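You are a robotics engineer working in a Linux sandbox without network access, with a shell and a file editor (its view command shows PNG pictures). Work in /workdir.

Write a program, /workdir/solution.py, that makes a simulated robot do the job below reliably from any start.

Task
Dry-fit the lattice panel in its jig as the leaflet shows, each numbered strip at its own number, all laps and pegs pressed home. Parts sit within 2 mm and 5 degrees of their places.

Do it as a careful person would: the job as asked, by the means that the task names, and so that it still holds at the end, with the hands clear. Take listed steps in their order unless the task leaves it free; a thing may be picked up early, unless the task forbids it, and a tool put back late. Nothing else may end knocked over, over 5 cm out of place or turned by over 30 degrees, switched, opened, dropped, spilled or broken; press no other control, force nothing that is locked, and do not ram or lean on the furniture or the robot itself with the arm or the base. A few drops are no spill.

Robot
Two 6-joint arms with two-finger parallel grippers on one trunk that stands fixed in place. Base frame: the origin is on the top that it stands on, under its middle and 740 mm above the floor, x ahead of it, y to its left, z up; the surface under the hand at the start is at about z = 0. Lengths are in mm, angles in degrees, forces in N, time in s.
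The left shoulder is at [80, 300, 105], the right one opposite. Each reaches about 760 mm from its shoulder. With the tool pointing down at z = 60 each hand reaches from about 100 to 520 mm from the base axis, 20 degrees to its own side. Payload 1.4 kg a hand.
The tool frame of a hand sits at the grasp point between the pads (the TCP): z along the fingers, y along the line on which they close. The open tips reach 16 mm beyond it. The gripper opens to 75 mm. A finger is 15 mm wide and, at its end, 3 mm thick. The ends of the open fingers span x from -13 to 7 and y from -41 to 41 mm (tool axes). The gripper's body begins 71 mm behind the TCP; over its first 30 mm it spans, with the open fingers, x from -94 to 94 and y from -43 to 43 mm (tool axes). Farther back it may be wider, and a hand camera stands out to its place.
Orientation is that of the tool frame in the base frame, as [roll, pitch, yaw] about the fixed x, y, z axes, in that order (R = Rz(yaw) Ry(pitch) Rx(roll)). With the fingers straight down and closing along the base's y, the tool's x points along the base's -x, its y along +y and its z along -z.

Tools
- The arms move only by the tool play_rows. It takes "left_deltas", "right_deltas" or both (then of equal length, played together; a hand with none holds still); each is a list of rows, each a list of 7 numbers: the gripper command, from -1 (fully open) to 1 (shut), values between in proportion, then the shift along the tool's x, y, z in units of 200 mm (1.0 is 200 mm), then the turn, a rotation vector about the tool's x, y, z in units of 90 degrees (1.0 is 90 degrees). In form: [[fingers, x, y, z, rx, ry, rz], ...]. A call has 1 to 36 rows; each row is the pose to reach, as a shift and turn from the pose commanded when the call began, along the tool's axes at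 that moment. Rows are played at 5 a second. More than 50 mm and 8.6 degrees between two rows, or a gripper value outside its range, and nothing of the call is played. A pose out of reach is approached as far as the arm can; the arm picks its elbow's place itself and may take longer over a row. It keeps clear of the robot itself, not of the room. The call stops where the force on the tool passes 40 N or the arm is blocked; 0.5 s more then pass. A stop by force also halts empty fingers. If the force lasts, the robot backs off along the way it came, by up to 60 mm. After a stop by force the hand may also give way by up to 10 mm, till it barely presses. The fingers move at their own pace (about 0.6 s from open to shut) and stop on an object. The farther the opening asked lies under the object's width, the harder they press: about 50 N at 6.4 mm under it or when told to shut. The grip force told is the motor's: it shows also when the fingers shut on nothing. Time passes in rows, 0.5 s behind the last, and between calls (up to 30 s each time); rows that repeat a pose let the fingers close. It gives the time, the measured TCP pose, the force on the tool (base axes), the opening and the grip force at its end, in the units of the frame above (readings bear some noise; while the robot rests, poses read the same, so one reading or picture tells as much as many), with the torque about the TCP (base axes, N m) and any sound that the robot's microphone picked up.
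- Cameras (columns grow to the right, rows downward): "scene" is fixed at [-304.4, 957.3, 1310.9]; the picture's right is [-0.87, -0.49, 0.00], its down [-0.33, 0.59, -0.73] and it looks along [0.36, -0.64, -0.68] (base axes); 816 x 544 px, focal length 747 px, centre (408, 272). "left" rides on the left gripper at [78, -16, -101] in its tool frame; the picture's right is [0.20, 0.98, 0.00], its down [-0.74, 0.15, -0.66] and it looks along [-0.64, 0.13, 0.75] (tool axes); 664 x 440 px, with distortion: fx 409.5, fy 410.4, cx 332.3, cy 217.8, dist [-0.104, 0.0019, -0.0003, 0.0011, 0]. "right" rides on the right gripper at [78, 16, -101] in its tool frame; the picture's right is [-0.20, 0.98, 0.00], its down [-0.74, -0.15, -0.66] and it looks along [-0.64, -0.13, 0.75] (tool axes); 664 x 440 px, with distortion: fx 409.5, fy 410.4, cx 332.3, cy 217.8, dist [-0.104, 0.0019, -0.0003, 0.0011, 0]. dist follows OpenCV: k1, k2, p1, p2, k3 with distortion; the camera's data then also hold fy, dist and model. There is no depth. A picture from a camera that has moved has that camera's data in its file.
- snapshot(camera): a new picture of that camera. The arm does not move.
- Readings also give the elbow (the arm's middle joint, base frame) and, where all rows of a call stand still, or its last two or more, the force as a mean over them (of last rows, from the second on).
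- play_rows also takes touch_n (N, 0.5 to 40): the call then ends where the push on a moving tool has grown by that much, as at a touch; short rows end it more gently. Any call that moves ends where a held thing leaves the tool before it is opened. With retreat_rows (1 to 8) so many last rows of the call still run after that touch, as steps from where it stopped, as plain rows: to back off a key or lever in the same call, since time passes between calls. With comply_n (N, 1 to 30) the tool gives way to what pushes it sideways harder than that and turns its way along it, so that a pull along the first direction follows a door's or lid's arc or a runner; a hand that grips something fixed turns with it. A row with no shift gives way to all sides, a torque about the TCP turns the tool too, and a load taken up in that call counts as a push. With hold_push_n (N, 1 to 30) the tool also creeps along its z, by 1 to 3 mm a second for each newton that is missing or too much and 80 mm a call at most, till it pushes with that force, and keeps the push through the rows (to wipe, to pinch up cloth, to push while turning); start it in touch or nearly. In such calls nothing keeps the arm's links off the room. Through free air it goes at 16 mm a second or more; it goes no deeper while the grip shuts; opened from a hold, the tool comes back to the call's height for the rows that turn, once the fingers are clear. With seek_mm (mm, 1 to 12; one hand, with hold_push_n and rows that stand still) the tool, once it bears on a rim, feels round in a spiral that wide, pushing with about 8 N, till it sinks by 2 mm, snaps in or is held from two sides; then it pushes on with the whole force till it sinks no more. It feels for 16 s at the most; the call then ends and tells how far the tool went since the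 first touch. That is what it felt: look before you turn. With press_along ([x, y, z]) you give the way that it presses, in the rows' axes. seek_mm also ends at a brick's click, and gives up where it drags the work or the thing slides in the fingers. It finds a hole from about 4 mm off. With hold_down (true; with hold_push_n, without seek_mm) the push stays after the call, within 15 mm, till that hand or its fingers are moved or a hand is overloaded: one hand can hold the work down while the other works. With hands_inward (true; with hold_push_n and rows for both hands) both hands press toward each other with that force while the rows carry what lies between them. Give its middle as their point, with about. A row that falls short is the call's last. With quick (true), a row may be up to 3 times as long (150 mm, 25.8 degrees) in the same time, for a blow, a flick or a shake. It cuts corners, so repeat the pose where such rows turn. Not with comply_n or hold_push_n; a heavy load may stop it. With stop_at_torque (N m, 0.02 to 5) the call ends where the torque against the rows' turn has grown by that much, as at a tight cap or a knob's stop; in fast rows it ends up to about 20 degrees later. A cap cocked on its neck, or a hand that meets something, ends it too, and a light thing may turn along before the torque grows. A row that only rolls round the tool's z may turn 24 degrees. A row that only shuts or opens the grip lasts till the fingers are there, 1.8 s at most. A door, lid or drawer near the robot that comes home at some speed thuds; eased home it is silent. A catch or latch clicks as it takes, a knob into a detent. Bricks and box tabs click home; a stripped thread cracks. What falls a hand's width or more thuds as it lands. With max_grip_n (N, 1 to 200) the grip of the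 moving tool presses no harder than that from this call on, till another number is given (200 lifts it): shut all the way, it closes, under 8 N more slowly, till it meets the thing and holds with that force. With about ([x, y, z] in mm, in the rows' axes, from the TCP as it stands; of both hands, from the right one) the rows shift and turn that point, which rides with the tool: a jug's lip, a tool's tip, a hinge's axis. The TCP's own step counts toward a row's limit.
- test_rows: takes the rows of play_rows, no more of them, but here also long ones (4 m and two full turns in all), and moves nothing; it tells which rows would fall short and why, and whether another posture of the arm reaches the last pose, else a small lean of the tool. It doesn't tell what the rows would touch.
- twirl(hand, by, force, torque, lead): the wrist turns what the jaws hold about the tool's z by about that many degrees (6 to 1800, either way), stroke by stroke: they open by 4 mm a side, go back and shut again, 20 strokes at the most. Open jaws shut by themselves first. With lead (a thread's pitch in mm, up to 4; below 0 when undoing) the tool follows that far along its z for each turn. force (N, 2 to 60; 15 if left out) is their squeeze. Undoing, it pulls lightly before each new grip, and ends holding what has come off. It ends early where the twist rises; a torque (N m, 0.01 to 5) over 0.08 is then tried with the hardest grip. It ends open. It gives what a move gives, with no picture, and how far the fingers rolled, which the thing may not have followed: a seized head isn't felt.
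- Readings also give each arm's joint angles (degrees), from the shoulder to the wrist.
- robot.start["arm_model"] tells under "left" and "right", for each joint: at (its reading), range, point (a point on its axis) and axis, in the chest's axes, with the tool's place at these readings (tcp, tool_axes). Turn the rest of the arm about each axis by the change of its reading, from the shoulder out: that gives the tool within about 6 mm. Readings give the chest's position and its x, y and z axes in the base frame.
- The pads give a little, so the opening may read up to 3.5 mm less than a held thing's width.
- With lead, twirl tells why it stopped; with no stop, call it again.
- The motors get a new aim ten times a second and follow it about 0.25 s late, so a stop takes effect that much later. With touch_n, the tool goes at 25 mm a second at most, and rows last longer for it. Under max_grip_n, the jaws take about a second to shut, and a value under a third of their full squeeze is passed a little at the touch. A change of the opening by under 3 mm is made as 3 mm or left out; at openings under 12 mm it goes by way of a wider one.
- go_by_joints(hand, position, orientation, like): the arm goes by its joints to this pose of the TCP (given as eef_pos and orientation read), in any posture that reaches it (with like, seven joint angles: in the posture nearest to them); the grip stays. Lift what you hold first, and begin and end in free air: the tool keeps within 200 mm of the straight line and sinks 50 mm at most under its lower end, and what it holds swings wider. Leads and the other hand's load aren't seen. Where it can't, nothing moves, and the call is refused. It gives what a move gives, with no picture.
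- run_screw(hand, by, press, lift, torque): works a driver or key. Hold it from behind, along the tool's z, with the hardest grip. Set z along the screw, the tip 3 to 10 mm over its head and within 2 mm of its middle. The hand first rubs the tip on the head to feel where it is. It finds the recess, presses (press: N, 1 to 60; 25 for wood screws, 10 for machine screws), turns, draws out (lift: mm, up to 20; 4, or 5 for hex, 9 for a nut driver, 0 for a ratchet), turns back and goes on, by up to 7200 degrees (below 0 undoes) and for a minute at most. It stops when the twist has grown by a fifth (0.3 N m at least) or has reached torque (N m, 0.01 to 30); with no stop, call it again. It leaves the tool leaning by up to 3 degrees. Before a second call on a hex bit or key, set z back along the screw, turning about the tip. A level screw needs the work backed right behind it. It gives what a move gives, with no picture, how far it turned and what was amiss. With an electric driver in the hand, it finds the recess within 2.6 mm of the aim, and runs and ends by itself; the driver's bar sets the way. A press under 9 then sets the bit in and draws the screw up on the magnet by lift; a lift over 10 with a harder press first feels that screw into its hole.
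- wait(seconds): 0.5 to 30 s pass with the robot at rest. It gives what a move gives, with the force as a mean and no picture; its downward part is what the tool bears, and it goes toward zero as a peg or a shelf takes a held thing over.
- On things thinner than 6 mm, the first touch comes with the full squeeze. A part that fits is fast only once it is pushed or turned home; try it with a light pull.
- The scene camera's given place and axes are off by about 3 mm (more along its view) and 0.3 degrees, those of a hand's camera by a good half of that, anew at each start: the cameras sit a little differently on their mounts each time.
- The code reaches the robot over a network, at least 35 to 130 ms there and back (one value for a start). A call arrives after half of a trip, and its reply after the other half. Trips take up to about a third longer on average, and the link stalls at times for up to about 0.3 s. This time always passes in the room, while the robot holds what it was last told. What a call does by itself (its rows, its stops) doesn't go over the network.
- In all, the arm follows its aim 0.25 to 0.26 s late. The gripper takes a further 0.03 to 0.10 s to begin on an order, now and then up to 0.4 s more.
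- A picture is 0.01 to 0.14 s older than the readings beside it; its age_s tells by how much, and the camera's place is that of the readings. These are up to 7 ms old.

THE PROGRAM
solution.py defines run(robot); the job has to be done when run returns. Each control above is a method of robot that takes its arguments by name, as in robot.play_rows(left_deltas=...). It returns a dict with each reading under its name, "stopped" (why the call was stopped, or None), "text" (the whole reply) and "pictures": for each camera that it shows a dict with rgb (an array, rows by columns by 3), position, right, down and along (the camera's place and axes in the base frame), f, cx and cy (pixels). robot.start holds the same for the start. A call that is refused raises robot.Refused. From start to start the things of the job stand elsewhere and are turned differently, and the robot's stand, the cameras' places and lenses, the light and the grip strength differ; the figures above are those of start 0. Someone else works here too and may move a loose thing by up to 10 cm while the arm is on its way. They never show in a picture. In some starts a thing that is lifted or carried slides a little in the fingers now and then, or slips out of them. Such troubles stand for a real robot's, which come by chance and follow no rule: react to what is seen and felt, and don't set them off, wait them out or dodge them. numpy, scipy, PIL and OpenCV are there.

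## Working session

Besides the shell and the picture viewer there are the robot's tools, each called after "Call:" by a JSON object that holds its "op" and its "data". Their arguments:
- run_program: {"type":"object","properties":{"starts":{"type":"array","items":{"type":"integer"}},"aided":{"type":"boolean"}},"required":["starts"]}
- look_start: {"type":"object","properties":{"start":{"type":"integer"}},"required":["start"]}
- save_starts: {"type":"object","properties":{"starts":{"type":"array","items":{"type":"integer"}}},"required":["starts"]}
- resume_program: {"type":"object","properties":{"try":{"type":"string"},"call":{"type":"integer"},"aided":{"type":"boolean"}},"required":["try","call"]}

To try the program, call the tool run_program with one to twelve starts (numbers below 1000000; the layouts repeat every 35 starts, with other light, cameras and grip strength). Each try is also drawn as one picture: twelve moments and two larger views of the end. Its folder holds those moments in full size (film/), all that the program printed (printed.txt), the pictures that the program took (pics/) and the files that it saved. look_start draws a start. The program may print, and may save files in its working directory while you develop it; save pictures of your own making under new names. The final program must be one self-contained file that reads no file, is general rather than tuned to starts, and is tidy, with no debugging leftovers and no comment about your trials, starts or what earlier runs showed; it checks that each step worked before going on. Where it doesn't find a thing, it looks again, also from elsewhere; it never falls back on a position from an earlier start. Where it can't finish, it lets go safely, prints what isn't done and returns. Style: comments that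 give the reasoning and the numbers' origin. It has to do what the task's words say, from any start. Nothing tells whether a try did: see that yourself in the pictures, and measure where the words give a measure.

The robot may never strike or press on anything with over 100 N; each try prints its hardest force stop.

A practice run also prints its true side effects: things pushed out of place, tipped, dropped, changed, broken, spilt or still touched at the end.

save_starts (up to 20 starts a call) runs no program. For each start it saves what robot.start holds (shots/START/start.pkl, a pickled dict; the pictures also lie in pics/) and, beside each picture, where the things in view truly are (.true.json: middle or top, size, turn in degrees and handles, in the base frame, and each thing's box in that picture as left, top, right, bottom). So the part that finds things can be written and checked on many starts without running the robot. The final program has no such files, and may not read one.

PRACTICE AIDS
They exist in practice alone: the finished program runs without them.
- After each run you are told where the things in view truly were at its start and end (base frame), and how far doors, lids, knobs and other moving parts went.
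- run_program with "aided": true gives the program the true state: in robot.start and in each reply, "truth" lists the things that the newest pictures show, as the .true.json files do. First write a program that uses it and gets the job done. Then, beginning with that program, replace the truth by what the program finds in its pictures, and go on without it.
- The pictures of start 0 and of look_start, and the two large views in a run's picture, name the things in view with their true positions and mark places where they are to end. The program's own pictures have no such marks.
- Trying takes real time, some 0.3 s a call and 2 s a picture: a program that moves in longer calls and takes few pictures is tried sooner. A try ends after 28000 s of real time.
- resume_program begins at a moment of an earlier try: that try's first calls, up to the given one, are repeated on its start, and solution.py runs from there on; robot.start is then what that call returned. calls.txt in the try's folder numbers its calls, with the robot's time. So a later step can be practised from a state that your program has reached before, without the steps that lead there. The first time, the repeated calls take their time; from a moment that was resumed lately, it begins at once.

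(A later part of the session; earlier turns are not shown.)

Call:
{"op": "run_program", "data": {"starts": [112,113,114,115,116,117,118,119,120,121,122,123]}}

```text
start 112: the program ran to its end; ended at 1172 s after 548 calls; force stops 0; side effects: none; picture: runs/042_start112/film.png
truly, at the start (base frame, mm): frame stile middle [360.0, -330.0, 8.0], turned 0.0 degrees; frame rail middle [332.0, -590.0, 8.0], turned 175.0 degrees; frame stile middle [340.0, -384.0, 8.0], turned -1.0 degrees; frame rail middle [343.0, -499.0, 8.0], turned -19.0 degrees; numbered cross strip middle [26.0, 84.0, 9.0], turned -15.0 degrees; numbered cross strip middle [253.0, 205.0, 16.0], turned -90.0 degrees; numbered cross strip middle [294.0, 205.0, 16.0], turned -90.0 degrees; numbered cross strip middle [335.0, 205.0, 16.0], turned -90.0 degrees; numbered cross strip middle [376.0, 205.0, 16.0], turned -90.0 degrees; numbered cross strip middle [417.0, 205.0, 16.0], turned -90.0 degrees; numbered cross strip middle [557.0, 299.0, 9.0], turned -79.0 degrees; long notched strip middle [461.0, -85.0, 16.0], turned -90.0 degrees; long notched strip middle [499.0, -85.0, 16.0], turned -90.0 degrees; corner peg middle [267.0, 320.0, 23.0], turned -90.0 degrees; corner peg middle [312.0, 320.0, 23.0], turned -90.0 degrees; corner peg middle [357.0, 320.0, 23.0], turned -90.0 degrees
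truly, at the end (base frame, mm): frame stile middle [377.0, -85.0, 20.0], turned 90.0 degrees; frame rail middle [310.0, 72.0, 20.0], turned -180.0 degrees; frame stile middle [243.0, -85.0, 20.0], turned -90.0 degrees; frame rail middle [310.0, -242.0, 20.0], turned 0.0 degrees; numbered cross strip middle [26.0, 84.0, 9.0], turned -15.0 degrees; numbered cross strip middle [253.0, 205.0, 16.0], turned -90.0 degrees; numbered cross strip middle [294.0, 205.0, 16.0], turned -90.0 degrees; numbered cross strip middle [271.0, 486.0, 9.0], turned -15.0 degrees; numbered cross strip middle [376.0, 205.0, 16.0], turned -90.0 degrees; numbered cross strip middle [417.0, 205.0, 16.0], turned -90.0 degrees; numbered cross strip middle [557.0, 299.0, 9.0], turned -79.0 degrees; long notched strip middle [461.0, -85.0, 16.0], turned -90.0 degrees; long notched strip middle [499.0, -85.0, 16.0], turned -90.0 degrees; corner peg middle [375.0, -240.0, 32.0], turned -168.0 degrees; corner peg middle [339.0, 291.0, 4.0], turned 127.0 degrees; hold-down arm middle [255.0, 588.0, 16.0], turned -90.0 degrees
Trying again, as the rail has caught on a stile.
Setback: stopped in row 8 (right hand): the held thing left the tool; the commanded pose is now the measured one.
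Setback: stopped in row 5 (left hand): the held thing left the tool; the commanded pose is now the measured one.
Setback: stopped in row 20 (right hand): the held thing left the tool; the commanded pose is now the measured one.
Setback: no peg is found that can be brought to its place.
Setback: no peg is found that can be brought to its place.
Setback: no peg is found that can be brought to its place.
Setback: no peg is found that can be brought to its place.
Setback: no peg is found that can be brought to its place.
Setback: no peg is found that can be brought to its place.
Setback: no peg is found that can be brought to its place.
Setback: no peg is found that can be brought to its place.
Setback: no peg is found that can be brought to its place.
Setback: no peg is found that can be brought to its place.
Setback: no peg is found that can be brought to its place.
Giving up: the pegs could not be fitted.
Not done: peg (far right), peg (near right), cross strip (1), cross strip (2), cross strip (3), cross strip (4), cross strip (5), cross strip (6), cross strip (7), long strip (far), long strip (near).

start 113: the program ran to its end; ended at 1579 s after 792 calls; force stops 0; side effects: none; picture: runs/042_start113/film.png
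truly, at the start (base frame, mm): frame stile middle [438.0, -391.0, 8.0], turned 0.0 degrees; frame stile middle [192.0, -451.0, 8.0], turned 0.0 degrees; frame rail middle [524.0, -549.0, 8.0], turned 165.0 degrees; numbered cross strip middle [34.0, 98.0, 9.0], turned 143.0 degrees; numbered cross strip middle [203.0, 155.0, 16.0], turned -90.0 degrees; numbered cross strip middle [244.0, 155.0, 16.0], turned -90.0 degrees; numbered cross strip middle [299.0, 78.0, 9.0], turned -5.0 degrees; numbered cross strip middle [326.0, 155.0, 16.0], turned -90.0 degrees; numbered cross strip middle [367.0, 155.0, 16.0], turned -90.0 degrees; numbered cross strip middle [408.0, 155.0, 16.0], turned -90.0 degrees; long notched strip middle [386.0, -74.0, 9.0], turned 86.0 degrees; long notched strip middle [449.0, -135.0, 16.0], turned -90.0 degrees; corner peg middle [217.0, 270.0, 23.0], turned -90.0 degrees; corner peg middle [262.0, 270.0, 23.0], turned -90.0 degrees; corner peg middle [307.0, 270.0, 23.0], turned -90.0 degrees; corner peg middle [352.0, 270.0, 23.0], turned -90.0 degrees
truly, at the end (base frame, mm): frame stile middle [193.0, -135.0, 20.0], turned -90.0 degrees; frame rail middle [260.0, -292.0, 20.0], turned 0.0 degrees; frame stile middle [327.0, -135.0, 20.0], turned 90.0 degrees; frame rail middle [260.0, 22.0, 20.0], turned 180.0 degrees; numbered cross strip middle [260.0, -134.0, 21.0], turned 180.0 degrees; numbered cross strip middle [260.0, -26.0, 21.0], turned 0.0 degrees; numbered cross strip middle [260.0, -206.0, 21.0], turned 180.0 degrees; numbered cross strip middle [260.0, -98.0, 21.0], turned 180.0 degrees; numbered cross strip middle [260.0, -242.0, 21.0], turned 180.0 degrees; numbered cross strip middle [260.0, -62.0, 21.0],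 turned 0.0 degrees; numbered cross strip middle [260.0, -170.0, 21.0], turned 180.0 degrees; long notched strip middle [242.0, -134.0, 21.0], turned 90.0 degrees; long notched strip middle [278.0, -135.0, 21.0], turned -90.0 degrees; corner peg middle [193.0, 22.0, 30.0], turned 100.0 degrees; corner peg middle [327.0, -292.0, 30.0], turned 139.0 degrees; corner peg middle [327.0, 22.0, 30.0], turned -130.0 degrees
The panel is fitted.

start 114: the program ran to its end; ended at 1508 s after 775 calls; force stops 0; side effects: none; picture: runs/042_start114/film.png
truly, at the start (base frame, mm): frame stile middle [281.0, -224.0, 8.0], turned -7.0 degrees; frame rail middle [606.0, -389.0, 8.0], turned 135.0 degrees; frame stile middle [324.0, -303.0, 8.0], turned -2.0 degrees; frame rail middle [412.0, -441.0, 8.0], turned 91.0 degrees; numbered cross strip middle [165.0, 407.0, 9.0], turned 95.0 degrees; numbered cross strip middle [253.0, 305.0, 16.0], turned -90.0 degrees; numbered cross strip middle [294.0, 305.0, 16.0], turned -90.0 degrees; numbered cross strip middle [335.0, 305.0, 16.0], turned -90.0 degrees; numbered cross strip middle [376.0, 305.0, 16.0], turned -90.0 degrees; numbered cross strip middle [417.0, 305.0, 16.0], turned -90.0 degrees; numbered cross strip middle [458.0, 305.0, 16.0], turned -90.0 degrees; long notched strip middle [461.0, 15.0, 16.0], turned -90.0 degrees; long notched strip middle [499.0, 15.0, 16.0], turned -90.0 degrees; corner peg middle [267.0, 420.0, 23.0], turned -90.0 degrees; corner peg middle [312.0, 420.0, 23.0], turned -90.0 degrees; corner peg middle [357.0, 420.0, 23.0], turned -90.0 degrees
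truly, at the end (base frame, mm): frame stile middle [243.0, 15.0, 20.0], turned -90.0 degrees; frame rail middle [310.0, 172.0, 20.0], turned -180.0 degrees; frame stile middle [377.0, 15.0, 20.0], turned 90.0 degrees; frame rail middle [310.0, -142.0, 20.0], turned 0.0 degrees; numbered cross strip middle [310.0, 15.0, 21.0], turned 0.0 degrees; numbered cross strip middle [310.0, 123.0, 21.0], turned -180.0 degrees; numbered cross strip middle [310.0, -57.0, 21.0], turned -180.0 degrees; numbered cross strip middle [310.0, 51.0, 21.0], turned 0.0 degrees; numbered cross strip middle [310.0, -93.0, 21.0], turned -180.0 degrees; numbered cross strip middle [310.0, 87.0, 21.0], turned 0.0 degrees; numbered cross strip middle [310.0, -21.0, 21.0], turned -180.0 degrees; long notched strip middle [328.0, 15.0, 21.0], turned -90.0 degrees; long notched strip middle [292.0, 15.0, 21.0], turned -90.0 degrees; corner peg middle [243.0, 172.0, 30.0], turned -150.0 degrees; corner peg middle [242.0, -142.0, 30.0], turned -178.0 degrees; corner peg middle [376.0, -141.0, 30.0], turned -155.0 degrees
The panel is fitted.

start 115: the program ran to its end; ended at 1672 s after 831 calls; force stops 0; side effects: none; picture: runs/042_start115/film.png
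truly, at the start (base frame, mm): frame stile middle [482.0, -410.0, 8.0], turned -9.0 degrees; frame rail middle [117.0, -448.0, 8.0], turned 63.0 degrees; frame stile middle [392.0, -610.0, 8.0], turned -16.0 degrees; frame rail middle [483.0, -491.0, 8.0], turned -3.0 degrees; numbered cross strip middle [171.0, 262.0, 9.0], turned -133.0 degrees; numbered cross strip middle [253.0, 155.0, 16.0], turned -90.0 degrees; numbered cross strip middle [294.0, 155.0, 16.0], turned -90.0 degrees; numbered cross strip middle [335.0, 155.0, 16.0], turned -90.0 degrees; numbered cross strip middle [376.0, 155.0, 16.0], turned -90.0 degrees; numbered cross strip middle [417.0, 155.0, 16.0], turned -90.0 degrees; numbered cross strip middle [458.0, 155.0, 16.0], turned -90.0 degrees; long notched strip middle [461.0, -135.0, 16.0], turned -90.0 degrees; long notched strip middle [499.0, -135.0, 16.0], turned -90.0 degrees; corner peg middle [357.0, 270.0, 23.0], turned -90.0 degrees; corner peg middle [402.0, 270.0, 23.0], turned -90.0 degrees; star knob middle [435.0, 528.0, 12.0], turned -90.0 degrees
truly, at the end (base frame, mm): frame stile middle [377.0, -135.0, 20.0], turned 90.0 degrees; frame rail middle [310.0, 22.0, 20.0], turned 180.0 degrees; frame stile middle [243.0, -135.0, 20.0], turned -90.0 degrees; frame rail middle [310.0, -292.0, 20.0], turned 0.0 degrees; numbered cross strip middle [310.0, -135.0, 21.0], turned 0.0 degrees; numbered cross strip middle [310.0, -27.0, 21.0], turned 0.0 degrees; numbered cross strip middle [310.0, -207.0, 21.0], turned 180.0 degrees; numbered cross strip middle [310.0, -99.0, 21.0], turned 0.0 degrees; numbered cross strip middle [310.0, -243.0, 21.0], turned 180.0 degrees; numbered cross strip middle [310.0, -63.0, 21.0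], turned 0.0 degrees; numbered cross strip middle [310.0, -171.0, 21.0], turned 0.0 degrees; long notched strip middle [328.0, -135.0, 21.0], turned -90.0 degrees; long notched strip middle [292.0, -135.0, 21.0], turned -90.0 degrees; corner peg middle [376.0, -293.0, 30.0], turned -121.0 degrees; corner peg middle [243.0, 22.0, 30.0], turned -130.0 degrees; hold-down arm middle [255.0, 538.0, 16.0], turned -90.0 degrees
Trying again, as the rail has caught on a stile.
The panel is fitted.

start 116: the program ran to its end; ended at 221 s after 85 calls; force stops 0; side effects: none; picture: runs/042_start116/film.png
truly, at the start (base frame, mm): frame stile middle [98.0, -491.0, 8.0], turned 0.0 degrees; frame rail middle [99.0, -692.0, 8.0], turned 39.0 degrees; frame stile middle [210.0, -546.0, 8.0], turned 0.0 degrees; frame rail middle [316.0, -683.0, 8.0], turned 4.0 degrees; numbered cross strip middle [-101.0, 6.0, 9.0], turned -60.0 degrees; numbered cross strip middle [26.0, 158.0, 9.0], turned 162.0 degrees; numbered cross strip middle [144.0, 55.0, 16.0], turned -90.0 degrees; numbered cross strip middle [185.0, 55.0, 16.0], turned -90.0 degrees; numbered cross strip middle [226.0, 55.0, 16.0], turned -90.0 degrees; numbered cross strip middle [267.0, 55.0, 16.0], turned -90.0 degrees; numbered cross strip middle [308.0, 55.0, 16.0], turned -90.0 degrees; long notched strip middle [283.0, -274.0, 9.0], turned 89.0 degrees; long notched strip middle [349.0, -235.0, 16.0], turned -90.0 degrees; corner peg middle [117.0, 170.0, 23.0], turned -90.0 degrees; corner peg middle [162.0, 170.0, 23.0], turned -90.0 degrees; corner peg middle [207.0, 170.0, 23.0], turned -90.0 degrees
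truly, at the end (base frame, mm): frame stile middle [98.0, -491.0, 8.0], turned 0.0 degrees; frame stile middle [210.0, -546.0, 8.0], turned 0.0 degrees; frame rail middle [316.0, -683.0, 8.0], turned 4.0 degrees; numbered cross strip middle [-101.0, 6.0, 9.0], turned -60.0 degrees; numbered cross strip middle [26.0, 158.0, 9.0], turned 162.0 degrees; numbered cross strip middle [144.0, 55.0, 16.0], turned -90.0 degrees; numbered cross strip middle [185.0, 55.0, 16.0], turned -90.0 degrees; numbered cross strip middle [226.0, 55.0, 16.0], turned -90.0 degrees; numbered cross strip middle [267.0, 55.0, 16.0], turned -90.0 degrees; numbered cross strip middle [308.0, 55.0, 16.0], turned -90.0 degrees; long notched strip middle [283.0, -274.0, 9.0], turned 89.0 degrees; long notched strip middle [349.0, -235.0, 16.0], turned -90.0 degrees; corner peg middle [117.0, 170.0, 23.0], turned -90.0 degrees; corner peg middle [162.0, 170.0, 23.0], turned -90.0 degrees; corner peg middle [207.0, 170.0, 23.0], turned -90.0 degrees; corner peg middle [252.0, 170.0, 23.0], turned -90.0 degrees
Giving up: an arm's foot stands in the place of the near stile.
Not done: stile (far), stile (near), rail (right), rail (left), peg (far right), peg (near right), peg (far left), peg (near left), cross strip (1), cross strip (2), cross strip (3), cross strip (4), cross strip (5), cross strip (6), cross strip (7), long strip (far), long strip (near).

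start 117: the program ran to its end; ended at 1605 s after 803 calls; force stops 0; side effects: none; picture: runs/042_start117/film.png
truly, at the start (base frame, mm): frame stile middle [337.0, -310.0, 8.0], turned 0.0 degrees; frame rail middle [277.0, -533.0, 8.0], turned 113.0 degrees; frame stile middle [279.0, -376.0, 8.0], turned 180.0 degrees; frame rail middle [415.0, -542.0, 8.0], turned 48.0 degrees; numbered cross strip middle [212.0, 205.0, 16.0], turned -90.0 degrees; numbered cross strip middle [253.0, 205.0, 16.0], turned -90.0 degrees; numbered cross strip middle [294.0, 205.0, 16.0], turned -90.0 degrees; numbered cross strip middle [335.0, 205.0, 16.0], turned -90.0 degrees; numbered cross strip middle [376.0, 205.0, 16.0], turned -90.0 degrees; numbered cross strip middle [417.0, 205.0, 16.0], turned -90.0 degrees; numbered cross strip middle [458.0, 205.0, 16.0], turned -90.0 degrees; long notched strip middle [461.0, -85.0, 16.0], turned -90.0 degrees; long notched strip middle [499.0, -85.0, 16.0], turned -90.0 degrees; corner peg middle [267.0, 320.0, 23.0], turned -90.0 degrees; corner peg middle [312.0, 320.0, 23.0], turned -90.0 degrees; corner peg middle [357.0, 320.0, 23.0], turned -90.0 degrees
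truly, at the end (base frame, mm): frame stile middle [377.0, -85.0, 20.0], turned 90.0 degrees; frame rail middle [310.0, 72.0, 20.0], turned -180.0 degrees; frame stile middle [243.0, -85.0, 20.0], turned -90.0 degrees; frame rail middle [310.0, -242.0, 20.0], turned 0.0 degrees; numbered cross strip middle [310.0, -85.0, 21.0], turned 0.0 degrees; numbered cross strip middle [310.0, 23.0, 21.0], turned 0.0 degrees; numbered cross strip middle [310.0, -157.0, 21.0], turned 0.0 degrees; numbered cross strip middle [310.0, -49.0, 21.0], turned 0.0 degrees; numbered cross strip middle [310.0, -193.0, 21.0], turned 180.0 degrees; numbered cross strip middle [310.0, -13.0, 21.0], turned 0.0 degrees; numbered cross strip middle [310.0, -121.0, 21.0], turned 0.0 degrees; long notched strip middle [328.0, -85.0, 21.0], turned -90.0 degrees; long notched strip middle [292.0, -85.0, 21.0], turned -90.0 degrees; corner peg middle [377.0, 72.0, 30.0], turned -120.0 degrees; corner peg middle [377.0, -242.0, 30.0], turned 139.0 degrees; corner peg middle [243.0, 72.0, 30.0], turned -140.0 degrees
Setback: the stile is not where it was.
The panel is fitted.

start 118: the program ran to its end; ended at 1644 s after 801 calls; force stops 0; side effects: none; picture: runs/042_start118/film.png
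truly, at the start (base frame, mm): frame stile middle [410.0, -390.0, 8.0], turned 1.0 degrees; frame rail middle [423.0, -602.0, 8.0], turned 179.0 degrees; frame stile middle [360.0, -446.0, 8.0], turned 0.0 degrees; frame rail middle [464.0, -503.0, 8.0], turned 6.0 degrees; numbered cross strip middle [170.0, 123.0, 9.0], turned -95.0 degrees; numbered cross strip middle [253.0, 155.0, 16.0], turned -90.0 degrees; numbered cross strip middle [294.0, 155.0, 16.0], turned -90.0 degrees; numbered cross strip middle [335.0, 155.0, 16.0], turned -90.0 degrees; numbered cross strip middle [376.0, 155.0, 16.0], turned -90.0 degrees; numbered cross strip middle [417.0, 155.0, 16.0], turned -90.0 degrees; numbered cross strip middle [458.0, 155.0, 16.0], turned -90.0 degrees; long notched strip middle [461.0, -135.0, 16.0], turned -90.0 degrees; long notched strip middle [499.0, -135.0, 16.0], turned -90.0 degrees; corner peg middle [267.0, 270.0, 23.0], turned -90.0 degrees; corner peg middle [312.0, 270.0, 23.0], turned -90.0 degrees; corner peg middle [357.0, 270.0, 23.0], turned -90.0 degrees
truly, at the end (base frame, mm): frame stile middle [243.0, -135.0, 20.0], turned -90.0 degrees; frame rail middle [310.0, 22.0, 20.0], turned 180.0 degrees; frame stile middle [377.0, -135.0, 20.0], turned 90.0 degrees; frame rail middle [309.0, -292.0, 20.0], turned 0.0 degrees; numbered cross strip middle [310.0, -27.0, 21.0], turned 0.0 degrees; numbered cross strip middle [309.0, -207.0, 21.0], turned -180.0 degrees; numbered cross strip middle [310.0, -99.0, 21.0], turned 0.0 degrees; numbered cross strip middle [309.0, -243.0, 21.0], turned -180.0 degrees; numbered cross strip middle [310.0, -63.0, 21.0], turned 0.0 degrees; numbered cross strip middle [309.0, -171.0, 21.0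], turned 0.0 degrees; long notched strip middle [328.0, -135.0, 21.0], turned -90.0 degrees; long notched strip middle [292.0, -135.0, 21.0], turned -90.0 degrees; corner peg middle [377.0, 22.0, 30.0], turned -120.0 degrees; corner peg middle [243.0, 22.0, 30.0], turned -150.0 degrees; hold-down arm middle [255.0, 538.0, 16.0], turned -90.0 degrees; star knob middle [360.0, 528.0, 12.0], turned -90.0 degrees
The panel is fitted.

start 119: the program ran to its end; ended at 1566 s after 792 calls; force stops 0; side effects: none; picture: runs/042_start119/film.png
truly, at the start (base frame, mm): frame stile middle [270.0, -378.0, 8.0], turned -1.0 degrees; frame rail middle [280.0, -563.0, 8.0], turned -38.0 degrees; frame stile middle [281.0, -432.0, 8.0], turned 0.0 degrees; frame rail middle [527.0, -487.0, 8.0], turned -176.0 degrees; numbered cross strip middle [62.0, 143.0, 9.0], turned -165.0 degrees; numbered cross strip middle [203.0, 155.0, 16.0], turned -90.0 degrees; numbered cross strip middle [244.0, 155.0, 16.0], turned -90.0 degrees; numbered cross strip middle [285.0, 155.0, 16.0], turned -90.0 degrees; numbered cross strip middle [326.0, 155.0, 16.0], turned -90.0 degrees; numbered cross strip middle [367.0, 155.0, 16.0], turned -90.0 degrees; numbered cross strip middle [408.0, 155.0, 16.0], turned -90.0 degrees; long notched strip middle [411.0, -135.0, 16.0], turned -90.0 degrees; long notched strip middle [449.0, -135.0, 16.0], turned -90.0 degrees; corner peg middle [217.0, 270.0, 23.0], turned -90.0 degrees; corner peg middle [262.0, 270.0, 23.0], turned -90.0 degrees; corner peg middle [307.0, 270.0, 23.0], turned -90.0 degrees
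truly, at the end (base frame, mm): frame stile middle [327.0, -135.0, 20.0], turned 90.0 degrees; frame rail middle [260.0, -292.0, 20.0], turned 0.0 degrees; frame stile middle [193.0, -135.0, 20.0], turned -90.0 degrees; frame rail middle [260.0, 22.0, 20.0], turned 180.0 degrees; numbered cross strip middle [260.0, -136.0, 21.0], turned 0.0 degrees; numbered cross strip middle [260.0, -28.0, 21.0], turned 0.0 degrees; numbered cross strip middle [260.0, -208.0, 21.0], turned -180.0 degrees; numbered cross strip middle [260.0, -100.0, 21.0], turned 0.0 degrees; numbered cross strip middle [260.0, -244.0, 21.0], turned -180.0 degrees; numbered cross strip middle [260.0, -64.0, 21.0], turned 0.0 degrees; numbered cross strip middle [260.0, -172.0, 21.0], turned 0.0 degrees; long notched strip middle [278.0, -135.0, 21.0], turned -90.0 degrees; long notched strip middle [242.0, -136.0, 21.0], turned -90.0 degrees; corner peg middle [193.0, 22.0, 30.0], turned -70.0 degrees; corner peg middle [327.0, -293.0, 30.0], turned -120.0 degrees
Setback: the cross strip is not where it was.
The panel is fitted.

start 120: the program ran to its end; ended at 1456 s after 756 calls; force stops 0; side effects: none; picture: runs/042_start120/film.png
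truly, at the start (base frame, mm): frame stile middle [208.0, -639.0, 8.0], turned -174.0 degrees; frame rail middle [263.0, -540.0, 8.0], turned -12.0 degrees; frame stile middle [282.0, -453.0, 8.0], turned -3.0 degrees; frame rail middle [575.0, -532.0, 8.0], turned 32.0 degrees; numbered cross strip middle [161.0, 75.0, 9.0], turned -58.0 degrees; numbered cross strip middle [253.0, 105.0, 16.0], turned -90.0 degrees; numbered cross strip middle [294.0, 105.0, 16.0], turned -90.0 degrees; numbered cross strip middle [335.0, 105.0, 16.0], turned -90.0 degrees; numbered cross strip middle [376.0, 105.0, 16.0], turned -90.0 degrees; numbered cross strip middle [417.0, 105.0, 16.0], turned -90.0 degrees; numbered cross strip middle [458.0, 105.0, 16.0], turned -90.0 degrees; long notched strip middle [461.0, -185.0, 16.0], turned -90.0 degrees; long notched strip middle [499.0, -185.0, 16.0], turned -90.0 degrees; corner peg middle [267.0, 220.0, 23.0], turned -90.0 degrees; corner peg middle [312.0, 220.0, 23.0], turned -90.0 degrees; corner peg middle [357.0, 220.0, 23.0], turned -90.0 degrees
truly, at the end (base frame, mm): frame stile middle [243.0, -185.0, 20.0], turned -90.0 degrees; frame rail middle [310.0, -342.0, 20.0], turned 0.0 degrees; frame stile middle [377.0, -185.0, 20.0], turned 90.0 degrees; frame rail middle [309.0, -28.0, 20.0], turned 180.0 degrees; numbered cross strip middle [309.0, -185.0, 21.0], turned 180.0 degrees; numbered cross strip middle [309.0, -77.0, 21.0], turned 180.0 degrees; numbered cross strip middle [309.0, -257.0, 21.0], turned 180.0 degrees; numbered cross strip middle [309.0, -149.0, 21.0], turned 180.0 degrees; numbered cross strip middle [310.0, -293.0, 21.0], turned 180.0 degrees; numbered cross strip middle [309.0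, -113.0, 21.0], turned 0.0 degrees; numbered cross strip middle [309.0, -221.0, 21.0], turned 180.0 degrees; long notched strip middle [328.0, -185.0, 21.0], turned -90.0 degrees; long notched strip middle [291.0, -185.0, 21.0], turned -90.0 degrees; corner peg middle [377.0, -343.0, 30.0], turned -154.0 degrees; corner peg middle [242.0, -342.0, 30.0], turned 150.0 degrees; corner peg middle [376.0, -28.0, 30.0], turned -130.0 degrees
The panel is fitted.

start 121: the program ran to its end; ended at 1452 s after 760 calls; force stops 0; side effects: none; picture: runs/042_start121/film.png
truly, at the start (base frame, mm): frame stile middle [251.0, -428.0, 8.0], turned 6.0 degrees; frame rail middle [85.0, -571.0, 8.0], turned 8.0 degrees; frame stile middle [360.0, -496.0, 8.0], turned 0.0 degrees; numbered cross strip middle [83.0, 63.0, 9.0], turned -98.0 degrees; numbered cross strip middle [253.0, 105.0, 16.0], turned -90.0 degrees; numbered cross strip middle [294.0, 105.0, 16.0], turned -90.0 degrees; numbered cross strip middle [335.0, 105.0, 16.0], turned -90.0 degrees; numbered cross strip middle [379.0, 187.0, 9.0], turned 171.0 degrees; numbered cross strip middle [417.0, 105.0, 16.0], turned -90.0 degrees; numbered cross strip middle [458.0, 105.0, 16.0], turned -90.0 degrees; long notched strip middle [461.0, -185.0, 16.0], turned -90.0 degrees; long notched strip middle [499.0, -185.0, 16.0], turned -90.0 degrees; corner peg middle [267.0, 220.0, 23.0], turned -90.0 degrees; corner peg middle [312.0, 220.0, 23.0], turned -90.0 degrees; corner peg middle [357.0, 220.0, 23.0], turned -90.0 degrees; corner peg middle [402.0, 220.0, 23.0], turned -90.0 degrees
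truly, at the end (base frame, mm): frame stile middle [377.0, -185.0, 20.0], turned 90.0 degrees; frame rail middle [310.0, -342.0, 20.0], turned 0.0 degrees; frame stile middle [243.0, -185.0, 20.0], turned -90.0 degrees; frame rail middle [309.0, -28.0, 20.0], turned -180.0 degrees; numbered cross strip middle [310.0, -185.0, 21.0], turned -180.0 degrees; numbered cross strip middle [309.0, -77.0, 21.0], turned 0.0 degrees; numbered cross strip middle [310.0, -257.0, 21.0], turned -180.0 degrees; numbered cross strip middle [309.0, -149.0, 21.0], turned -180.0 degrees; numbered cross strip middle [310.0, -293.0, 21.0], turned 0.0 degrees; numbered cross strip middle [309.0, -113.0, 21.0], turned 0.0 degrees; numbered cross strip middle [310.0, -221.0, 21.0], turned -180.0 degrees; long notched strip middle [328.0, -185.0, 21.0], turned -90.0 degrees; long notched strip middle [292.0, -185.0, 21.0], turned -90.0 degrees; corner peg middle [376.0, -342.0, 30.0], turned -154.0 degrees; corner peg middle [243.0, -342.0, 30.0], turned 150.0 degrees; corner peg middle [376.0, -28.0, 30.0], turned -121.0 degrees
The panel is fitted.

start 122: the program ran to its end; ended at 368 s after 179 calls; force stops 0; side effects: none; picture: runs/042_start122/film.png
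truly, at the start (base frame, mm): frame stile middle [369.0, -429.0, 8.0], turned 179.0 degrees; frame rail middle [365.0, -610.0, 8.0], turned 176.0 degrees; frame stile middle [345.0, -492.0, 8.0], turned -2.0 degrees; frame rail middle [625.0, -604.0, 8.0], turned 72.0 degrees; numbered cross strip middle [142.0, 160.0, 9.0], turned -158.0 degrees; numbered cross strip middle [253.0, 105.0, 16.0], turned -90.0 degrees; numbered cross strip middle [294.0, 105.0, 16.0], turned -90.0 degrees; numbered cross strip middle [335.0, 105.0, 16.0], turned -90.0 degrees; numbered cross strip middle [376.0, 105.0, 16.0], turned -90.0 degrees; numbered cross strip middle [417.0, 105.0, 16.0], turned -90.0 degrees; numbered cross strip middle [458.0, 105.0, 16.0], turned -90.0 degrees; long notched strip middle [461.0, -185.0, 16.0], turned -90.0 degrees; long notched strip middle [499.0, -185.0, 16.0], turned -90.0 degrees; corner peg middle [267.0, 220.0, 23.0], turned -90.0 degrees; corner peg middle [312.0, 220.0, 23.0], turned -90.0 degrees; corner peg middle [357.0, 220.0, 23.0], turned -90.0 degrees
truly, at the end (base frame, mm): frame stile middle [243.0, -185.0, 20.0], turned -90.0 degrees; frame rail middle [310.0, -342.0, 20.0], turned 0.0 degrees; frame stile middle [377.0, -185.0, 20.0], turned 90.0 degrees; frame rail middle [676.0, -610.0, 8.0], turned 73.0 degrees; numbered cross strip middle [142.0, 160.0, 9.0], turned -158.0 degrees; numbered cross strip middle [253.0, 105.0, 16.0], turned -90.0 degrees; numbered cross strip middle [294.0, 105.0, 16.0], turned -90.0 degrees; numbered cross strip middle [335.0, 105.0, 16.0], turned -90.0 degrees; numbered cross strip middle [376.0, 105.0, 16.0], turned -90.0 degrees; numbered cross strip middle [417.0, 105.0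, 16.0], turned -90.0 degrees; numbered cross strip middle [458.0, 105.0, 16.0], turned -90.0 degrees; long notched strip middle [461.0, -185.0, 16.0], turned -90.0 degrees; long notched strip middle [499.0, -185.0, 16.0], turned -90.0 degrees; corner peg middle [267.0, 220.0, 23.0], turned -90.0 degrees; corner peg middle [312.0, 220.0, 23.0], turned -90.0 degrees; corner peg middle [357.0, 220.0, 23.0], turned -90.0 degrees
Setback: the rail is not where it was.
Setback: no rail is found that can be brought to its place.
Setback: no rail is found that can be brought to its place.
Setback: no rail is found that can be brought to its place.
Setback: no rail is found that can be brought to its place.
Setback: no rail is found that can be brought to its place.
Setback: no rail is found that can be brought to its place.
Setback: no rail is found that can be brought to its place.
Setback: no rail is found that can be brought to its place.
Setback: no rail is found that can be brought to its place.
Setback: no rail is found that can be brought to its place.
Giving up: the rails could not be fitted.
Not done: rail (left), peg (far right), peg (near right), peg (far left), peg (near left), cross strip (1), cross strip (2), cross strip (3), cross strip (4), cross strip (5), cross strip (6), cross strip (7), long strip (far), long strip (near).

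start 123: the program ran to its end; ended at 1992 s after 911 calls; force stops 0; side effects: none; picture: runs/042_start123/film.png
truly, at the start (base frame, mm): frame stile middle [328.0, -333.0, 8.0], turned 2.0 degrees; frame rail middle [248.0, -535.0, 8.0], turned 4.0 degrees; frame stile middle [323.0, -437.0, 8.0], turned 2.0 degrees; frame rail middle [599.0, -550.0, 8.0], turned 9.0 degrees; numbered cross strip middle [161.0, 311.0, 9.0], turned -74.0 degrees; numbered cross strip middle [253.0, 205.0, 16.0], turned -90.0 degrees; numbered cross strip middle [294.0, 205.0, 16.0], turned -90.0 degrees; numbered cross strip middle [335.0, 205.0, 16.0], turned -90.0 degrees; numbered cross strip middle [376.0, 205.0, 16.0], turned -90.0 degrees; numbered cross strip middle [417.0, 205.0, 16.0], turned -90.0 degrees; numbered cross strip middle [458.0, 205.0, 16.0], turned -90.0 degrees; long notched strip middle [461.0, -85.0, 16.0], turned -90.0 degrees; long notched strip middle [499.0, -85.0, 16.0], turned -90.0 degrees; corner peg middle [267.0, 320.0, 23.0], turned -90.0 degrees; corner peg middle [312.0, 320.0, 23.0], turned -90.0 degrees; corner peg middle [357.0, 320.0, 23.0], turned -90.0 degrees
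truly, at the end (base frame, mm): frame stile middle [377.0, -85.0, 20.0], turned 90.0 degrees; frame rail middle [310.0, -242.0, 20.0], turned 0.0 degrees; frame stile middle [243.0, -85.0, 20.0], turned -90.0 degrees; frame rail middle [309.0, 72.0, 20.0], turned -180.0 degrees; numbered cross strip middle [310.0, -84.0, 21.0], turned -180.0 degrees; numbered cross strip middle [309.0, 24.0, 21.0], turned 0.0 degrees; numbered cross strip middle [310.0, -156.0, 21.0], turned -180.0 degrees; numbered cross strip middle [310.0, -48.0, 21.0], turned 0.0 degrees; numbered cross strip middle [310.0, -192.0, 21.0], turned 0.0 degrees; numbered cross strip middle [310.0, -12.0, 21.0], turned 0.0 degrees; numbered cross strip middle [310.0, -120.0, 21.0], turned 0.0 degrees; long notched strip middle [464.0, -84.0, 16.0], turned -90.0 degrees; long notched strip middle [328.0, -84.0, 21.0], turned -90.0 degrees; corner peg middle [377.0, -242.0, 30.0], turned -71.0 degrees; corner peg middle [243.0, -241.0, 30.0], turned 147.0 degrees; star knob middle [435.0, 578.0, 12.0], turned -90.0 degrees
Trying again, as the rail has caught on a stile.
Setback: stopped in row 8 (right hand): the held thing left the tool; the commanded pose is now the measured one.
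Setback: stopped in row 15 (right hand): the held thing left the tool; the commanded pose is now the measured one.
Setback: the rail is not where it was.
Setback: the long strip is not where it was.
Setback: the left arm does not reach that far.
Setback: no long strip is found that can be brought to its place.
Setback: no long strip is found that can be brought to its place.
Setback: no long strip is found that can be brought to its place.
Setback: no long strip is found that can be brought to its place.
Setback: no long strip is found that can be brought to its place.
Setback: no long strip is found that can be brought to its place.
Setback: no long strip is found that can be brought to its place.
Setback: no long strip is found that can be brought to its place.
Setback: no long strip is found that can be brought to its place.
Setback: no long strip is found that can be brought to its place.
Giving up: the long strips could not be fitted.
Not done: long strip (near).
```

View /workdir/runs/042_start112/film.png

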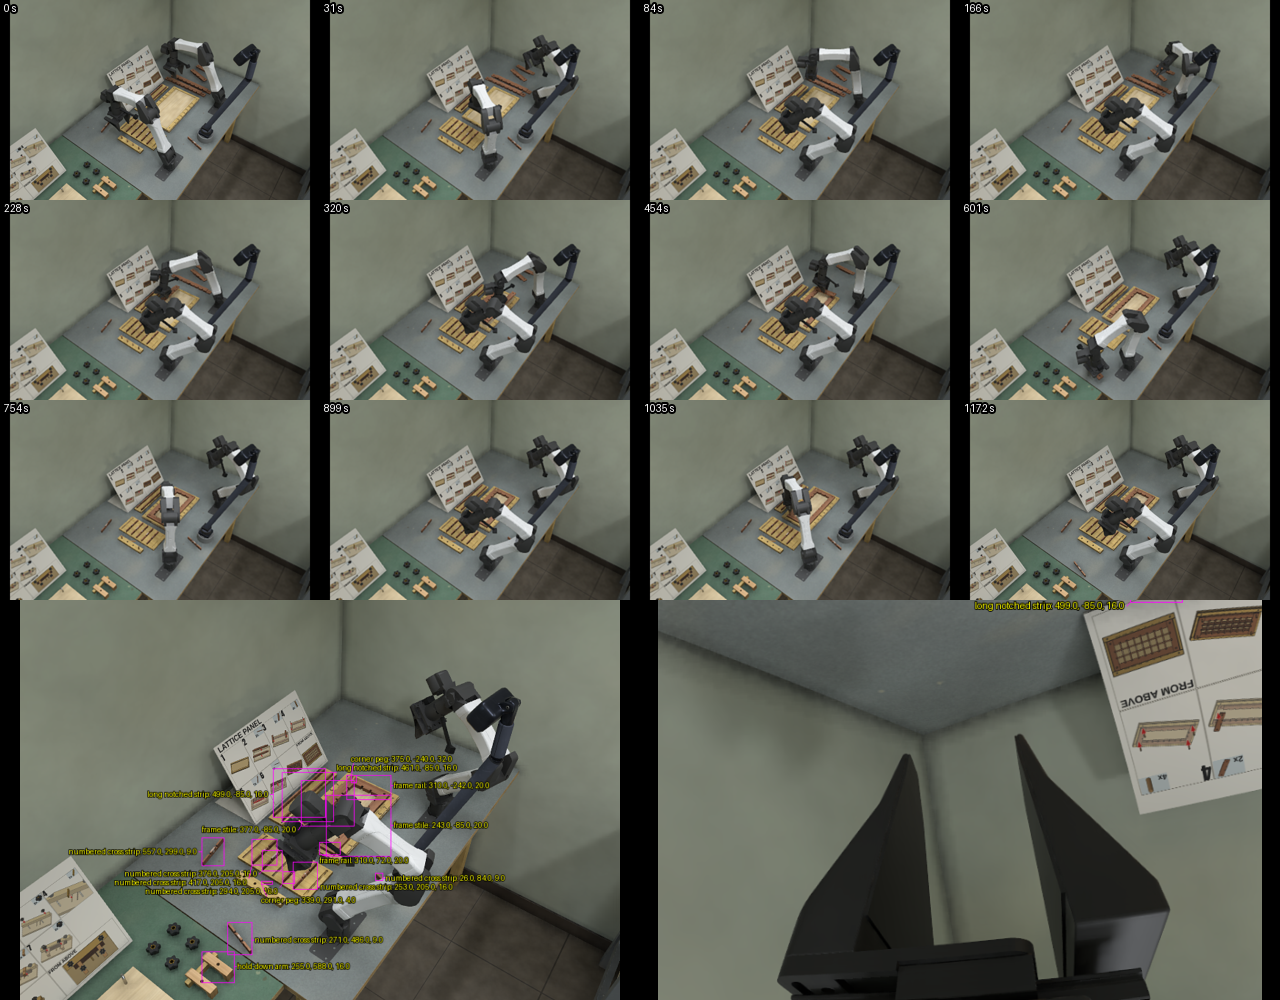

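View /workdir/runs/042_start122/film.png

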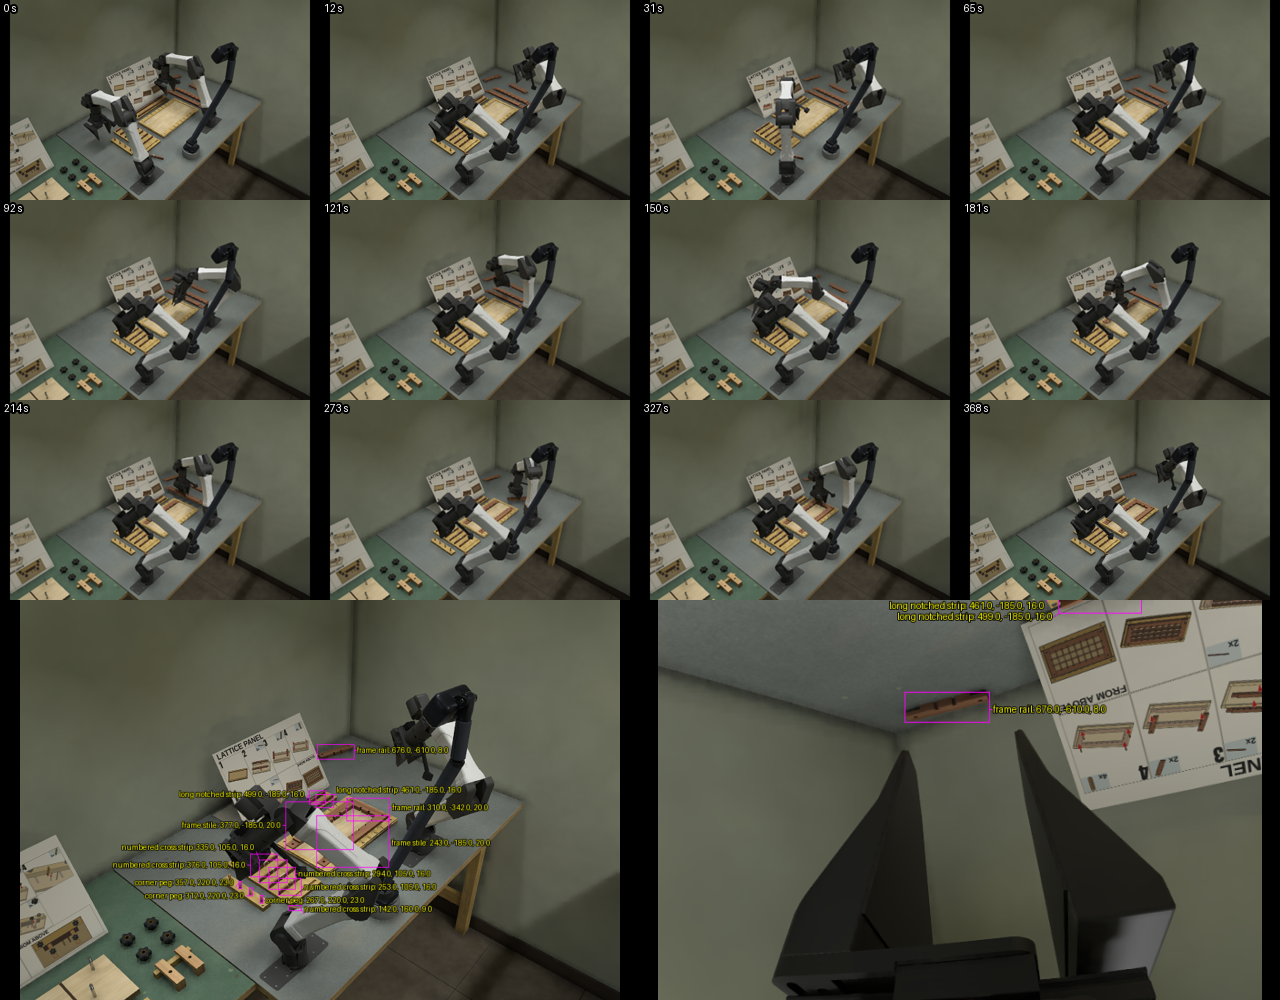

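View /workdir/runs/042_start123/film.png

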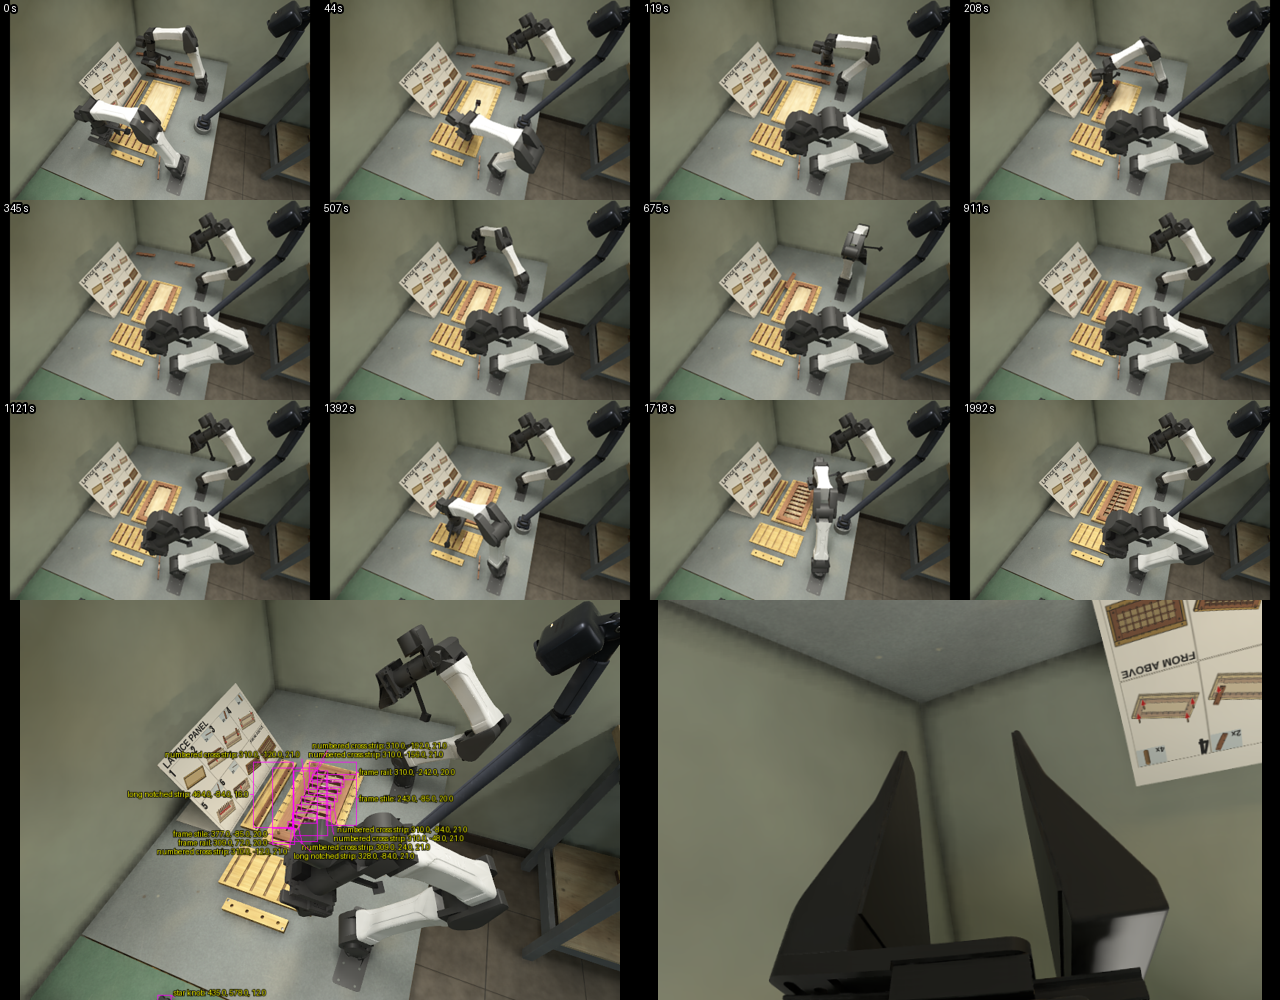

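```bash
cd /workdir && cat tmp/v9.py; ls runs/042_start123; ls runs/042_start123/pics | grep png | tail -32 | tr '\n' ' '; echo; tail -150 runs/042_start123/calls.txt | cut -c1-100 | awk 'NR%1==0' | head -5; ls runs/042_start112/pics | grep png | tail -62 | tr '\n' ' '; echo; ls runs/042_start122/pics | grep png | tail -12 | tr '\n' ' '
```

```text
exec(open('/workdir/dev/lib.py').read())
ims=[]
for n in sys.argv[4:]:
    f=glob.glob('/workdir/runs/%s/pics/%s_*.png'%(sys.argv[1],n.zfill(3)))[0]
    im=cv2.imread(f); im=im if 'scene' in f else cv2.rotate(im,cv2.ROTATE_180); s=float(sys.argv[3])*664/im.shape[1]; im=cv2.resize(im,None,fx=s,fy=s,interpolation=cv2.INTER_AREA); im=(255*(im/255.)**.75).astype('u1')
    cv2.putText(im,os.path.basename(f)[:-4],(4,16),0,.5,(0,255,255),1); ims.append(im)
mont(ims,int(sys.argv[2]))
calls.txt
film
film.png
pics
printed.txt
solution.py
743_left.png 761_left.png 768_left.png 772_left.png 788_left.png 796_left.png 799_left.png 816_left.png 823_left.png 827_left.png 843_left.png 849_right.png 855_left.png 860_right.png 863_right.png 869_left.png 872_left.png 877_right.png 880_right.png 883_right.png 888_right.png 894_left.png 898_left.png 905_right.png 908_right.png 913_left.png 914_scene.png 917_left.png 923_right.png 930_right.png 933_right.png 952_left.png 
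762 1589.1 s play_rows
763 1590.7 s play_rows
764 1592.1 s play_rows
765 1593.3 s play_rows
766 1595.5 s play_rows
119_right.png 137_right.png 144_right.png 148_right.png 163_right.png 171_right.png 177_right.png 201_left.png 207_right.png 213_left.png 219_right.png 227_right.png 230_right.png 247_right.png 274_right.png 282_right.png 284_scene.png 288_right.png 291_right.png 298_right.png 309_left.png 316_left.png 329_left.png 337_left.png 341_left.png 364_right.png 369_right.png 372_right.png 375_right.png 380_left.png 388_left.png 390_scene.png 395_left.png 398_left.png 405_left.png 409_left.png 429_left.png 437_left.png 440_left.png 456_right.png 463_right.png 465_scene.png 470_right.png 476_left.png 481_right.png 487_left.png 492_right.png 497_left.png 498_scene.png 501_left.png 506_right.png 511_left.png 514_left.png 517_left.png 521_left.png 526_right.png 531_left.png 538_left.png 541_left.png 558_left.png 565_left.png 568_left.png 
117_right.png 120_right.png 137_right.png 140_right.png 143_right.png 151_right.png 154_right.png 170_right.png 177_right.png 181_right.png 200_right.png 206_right.png 
```

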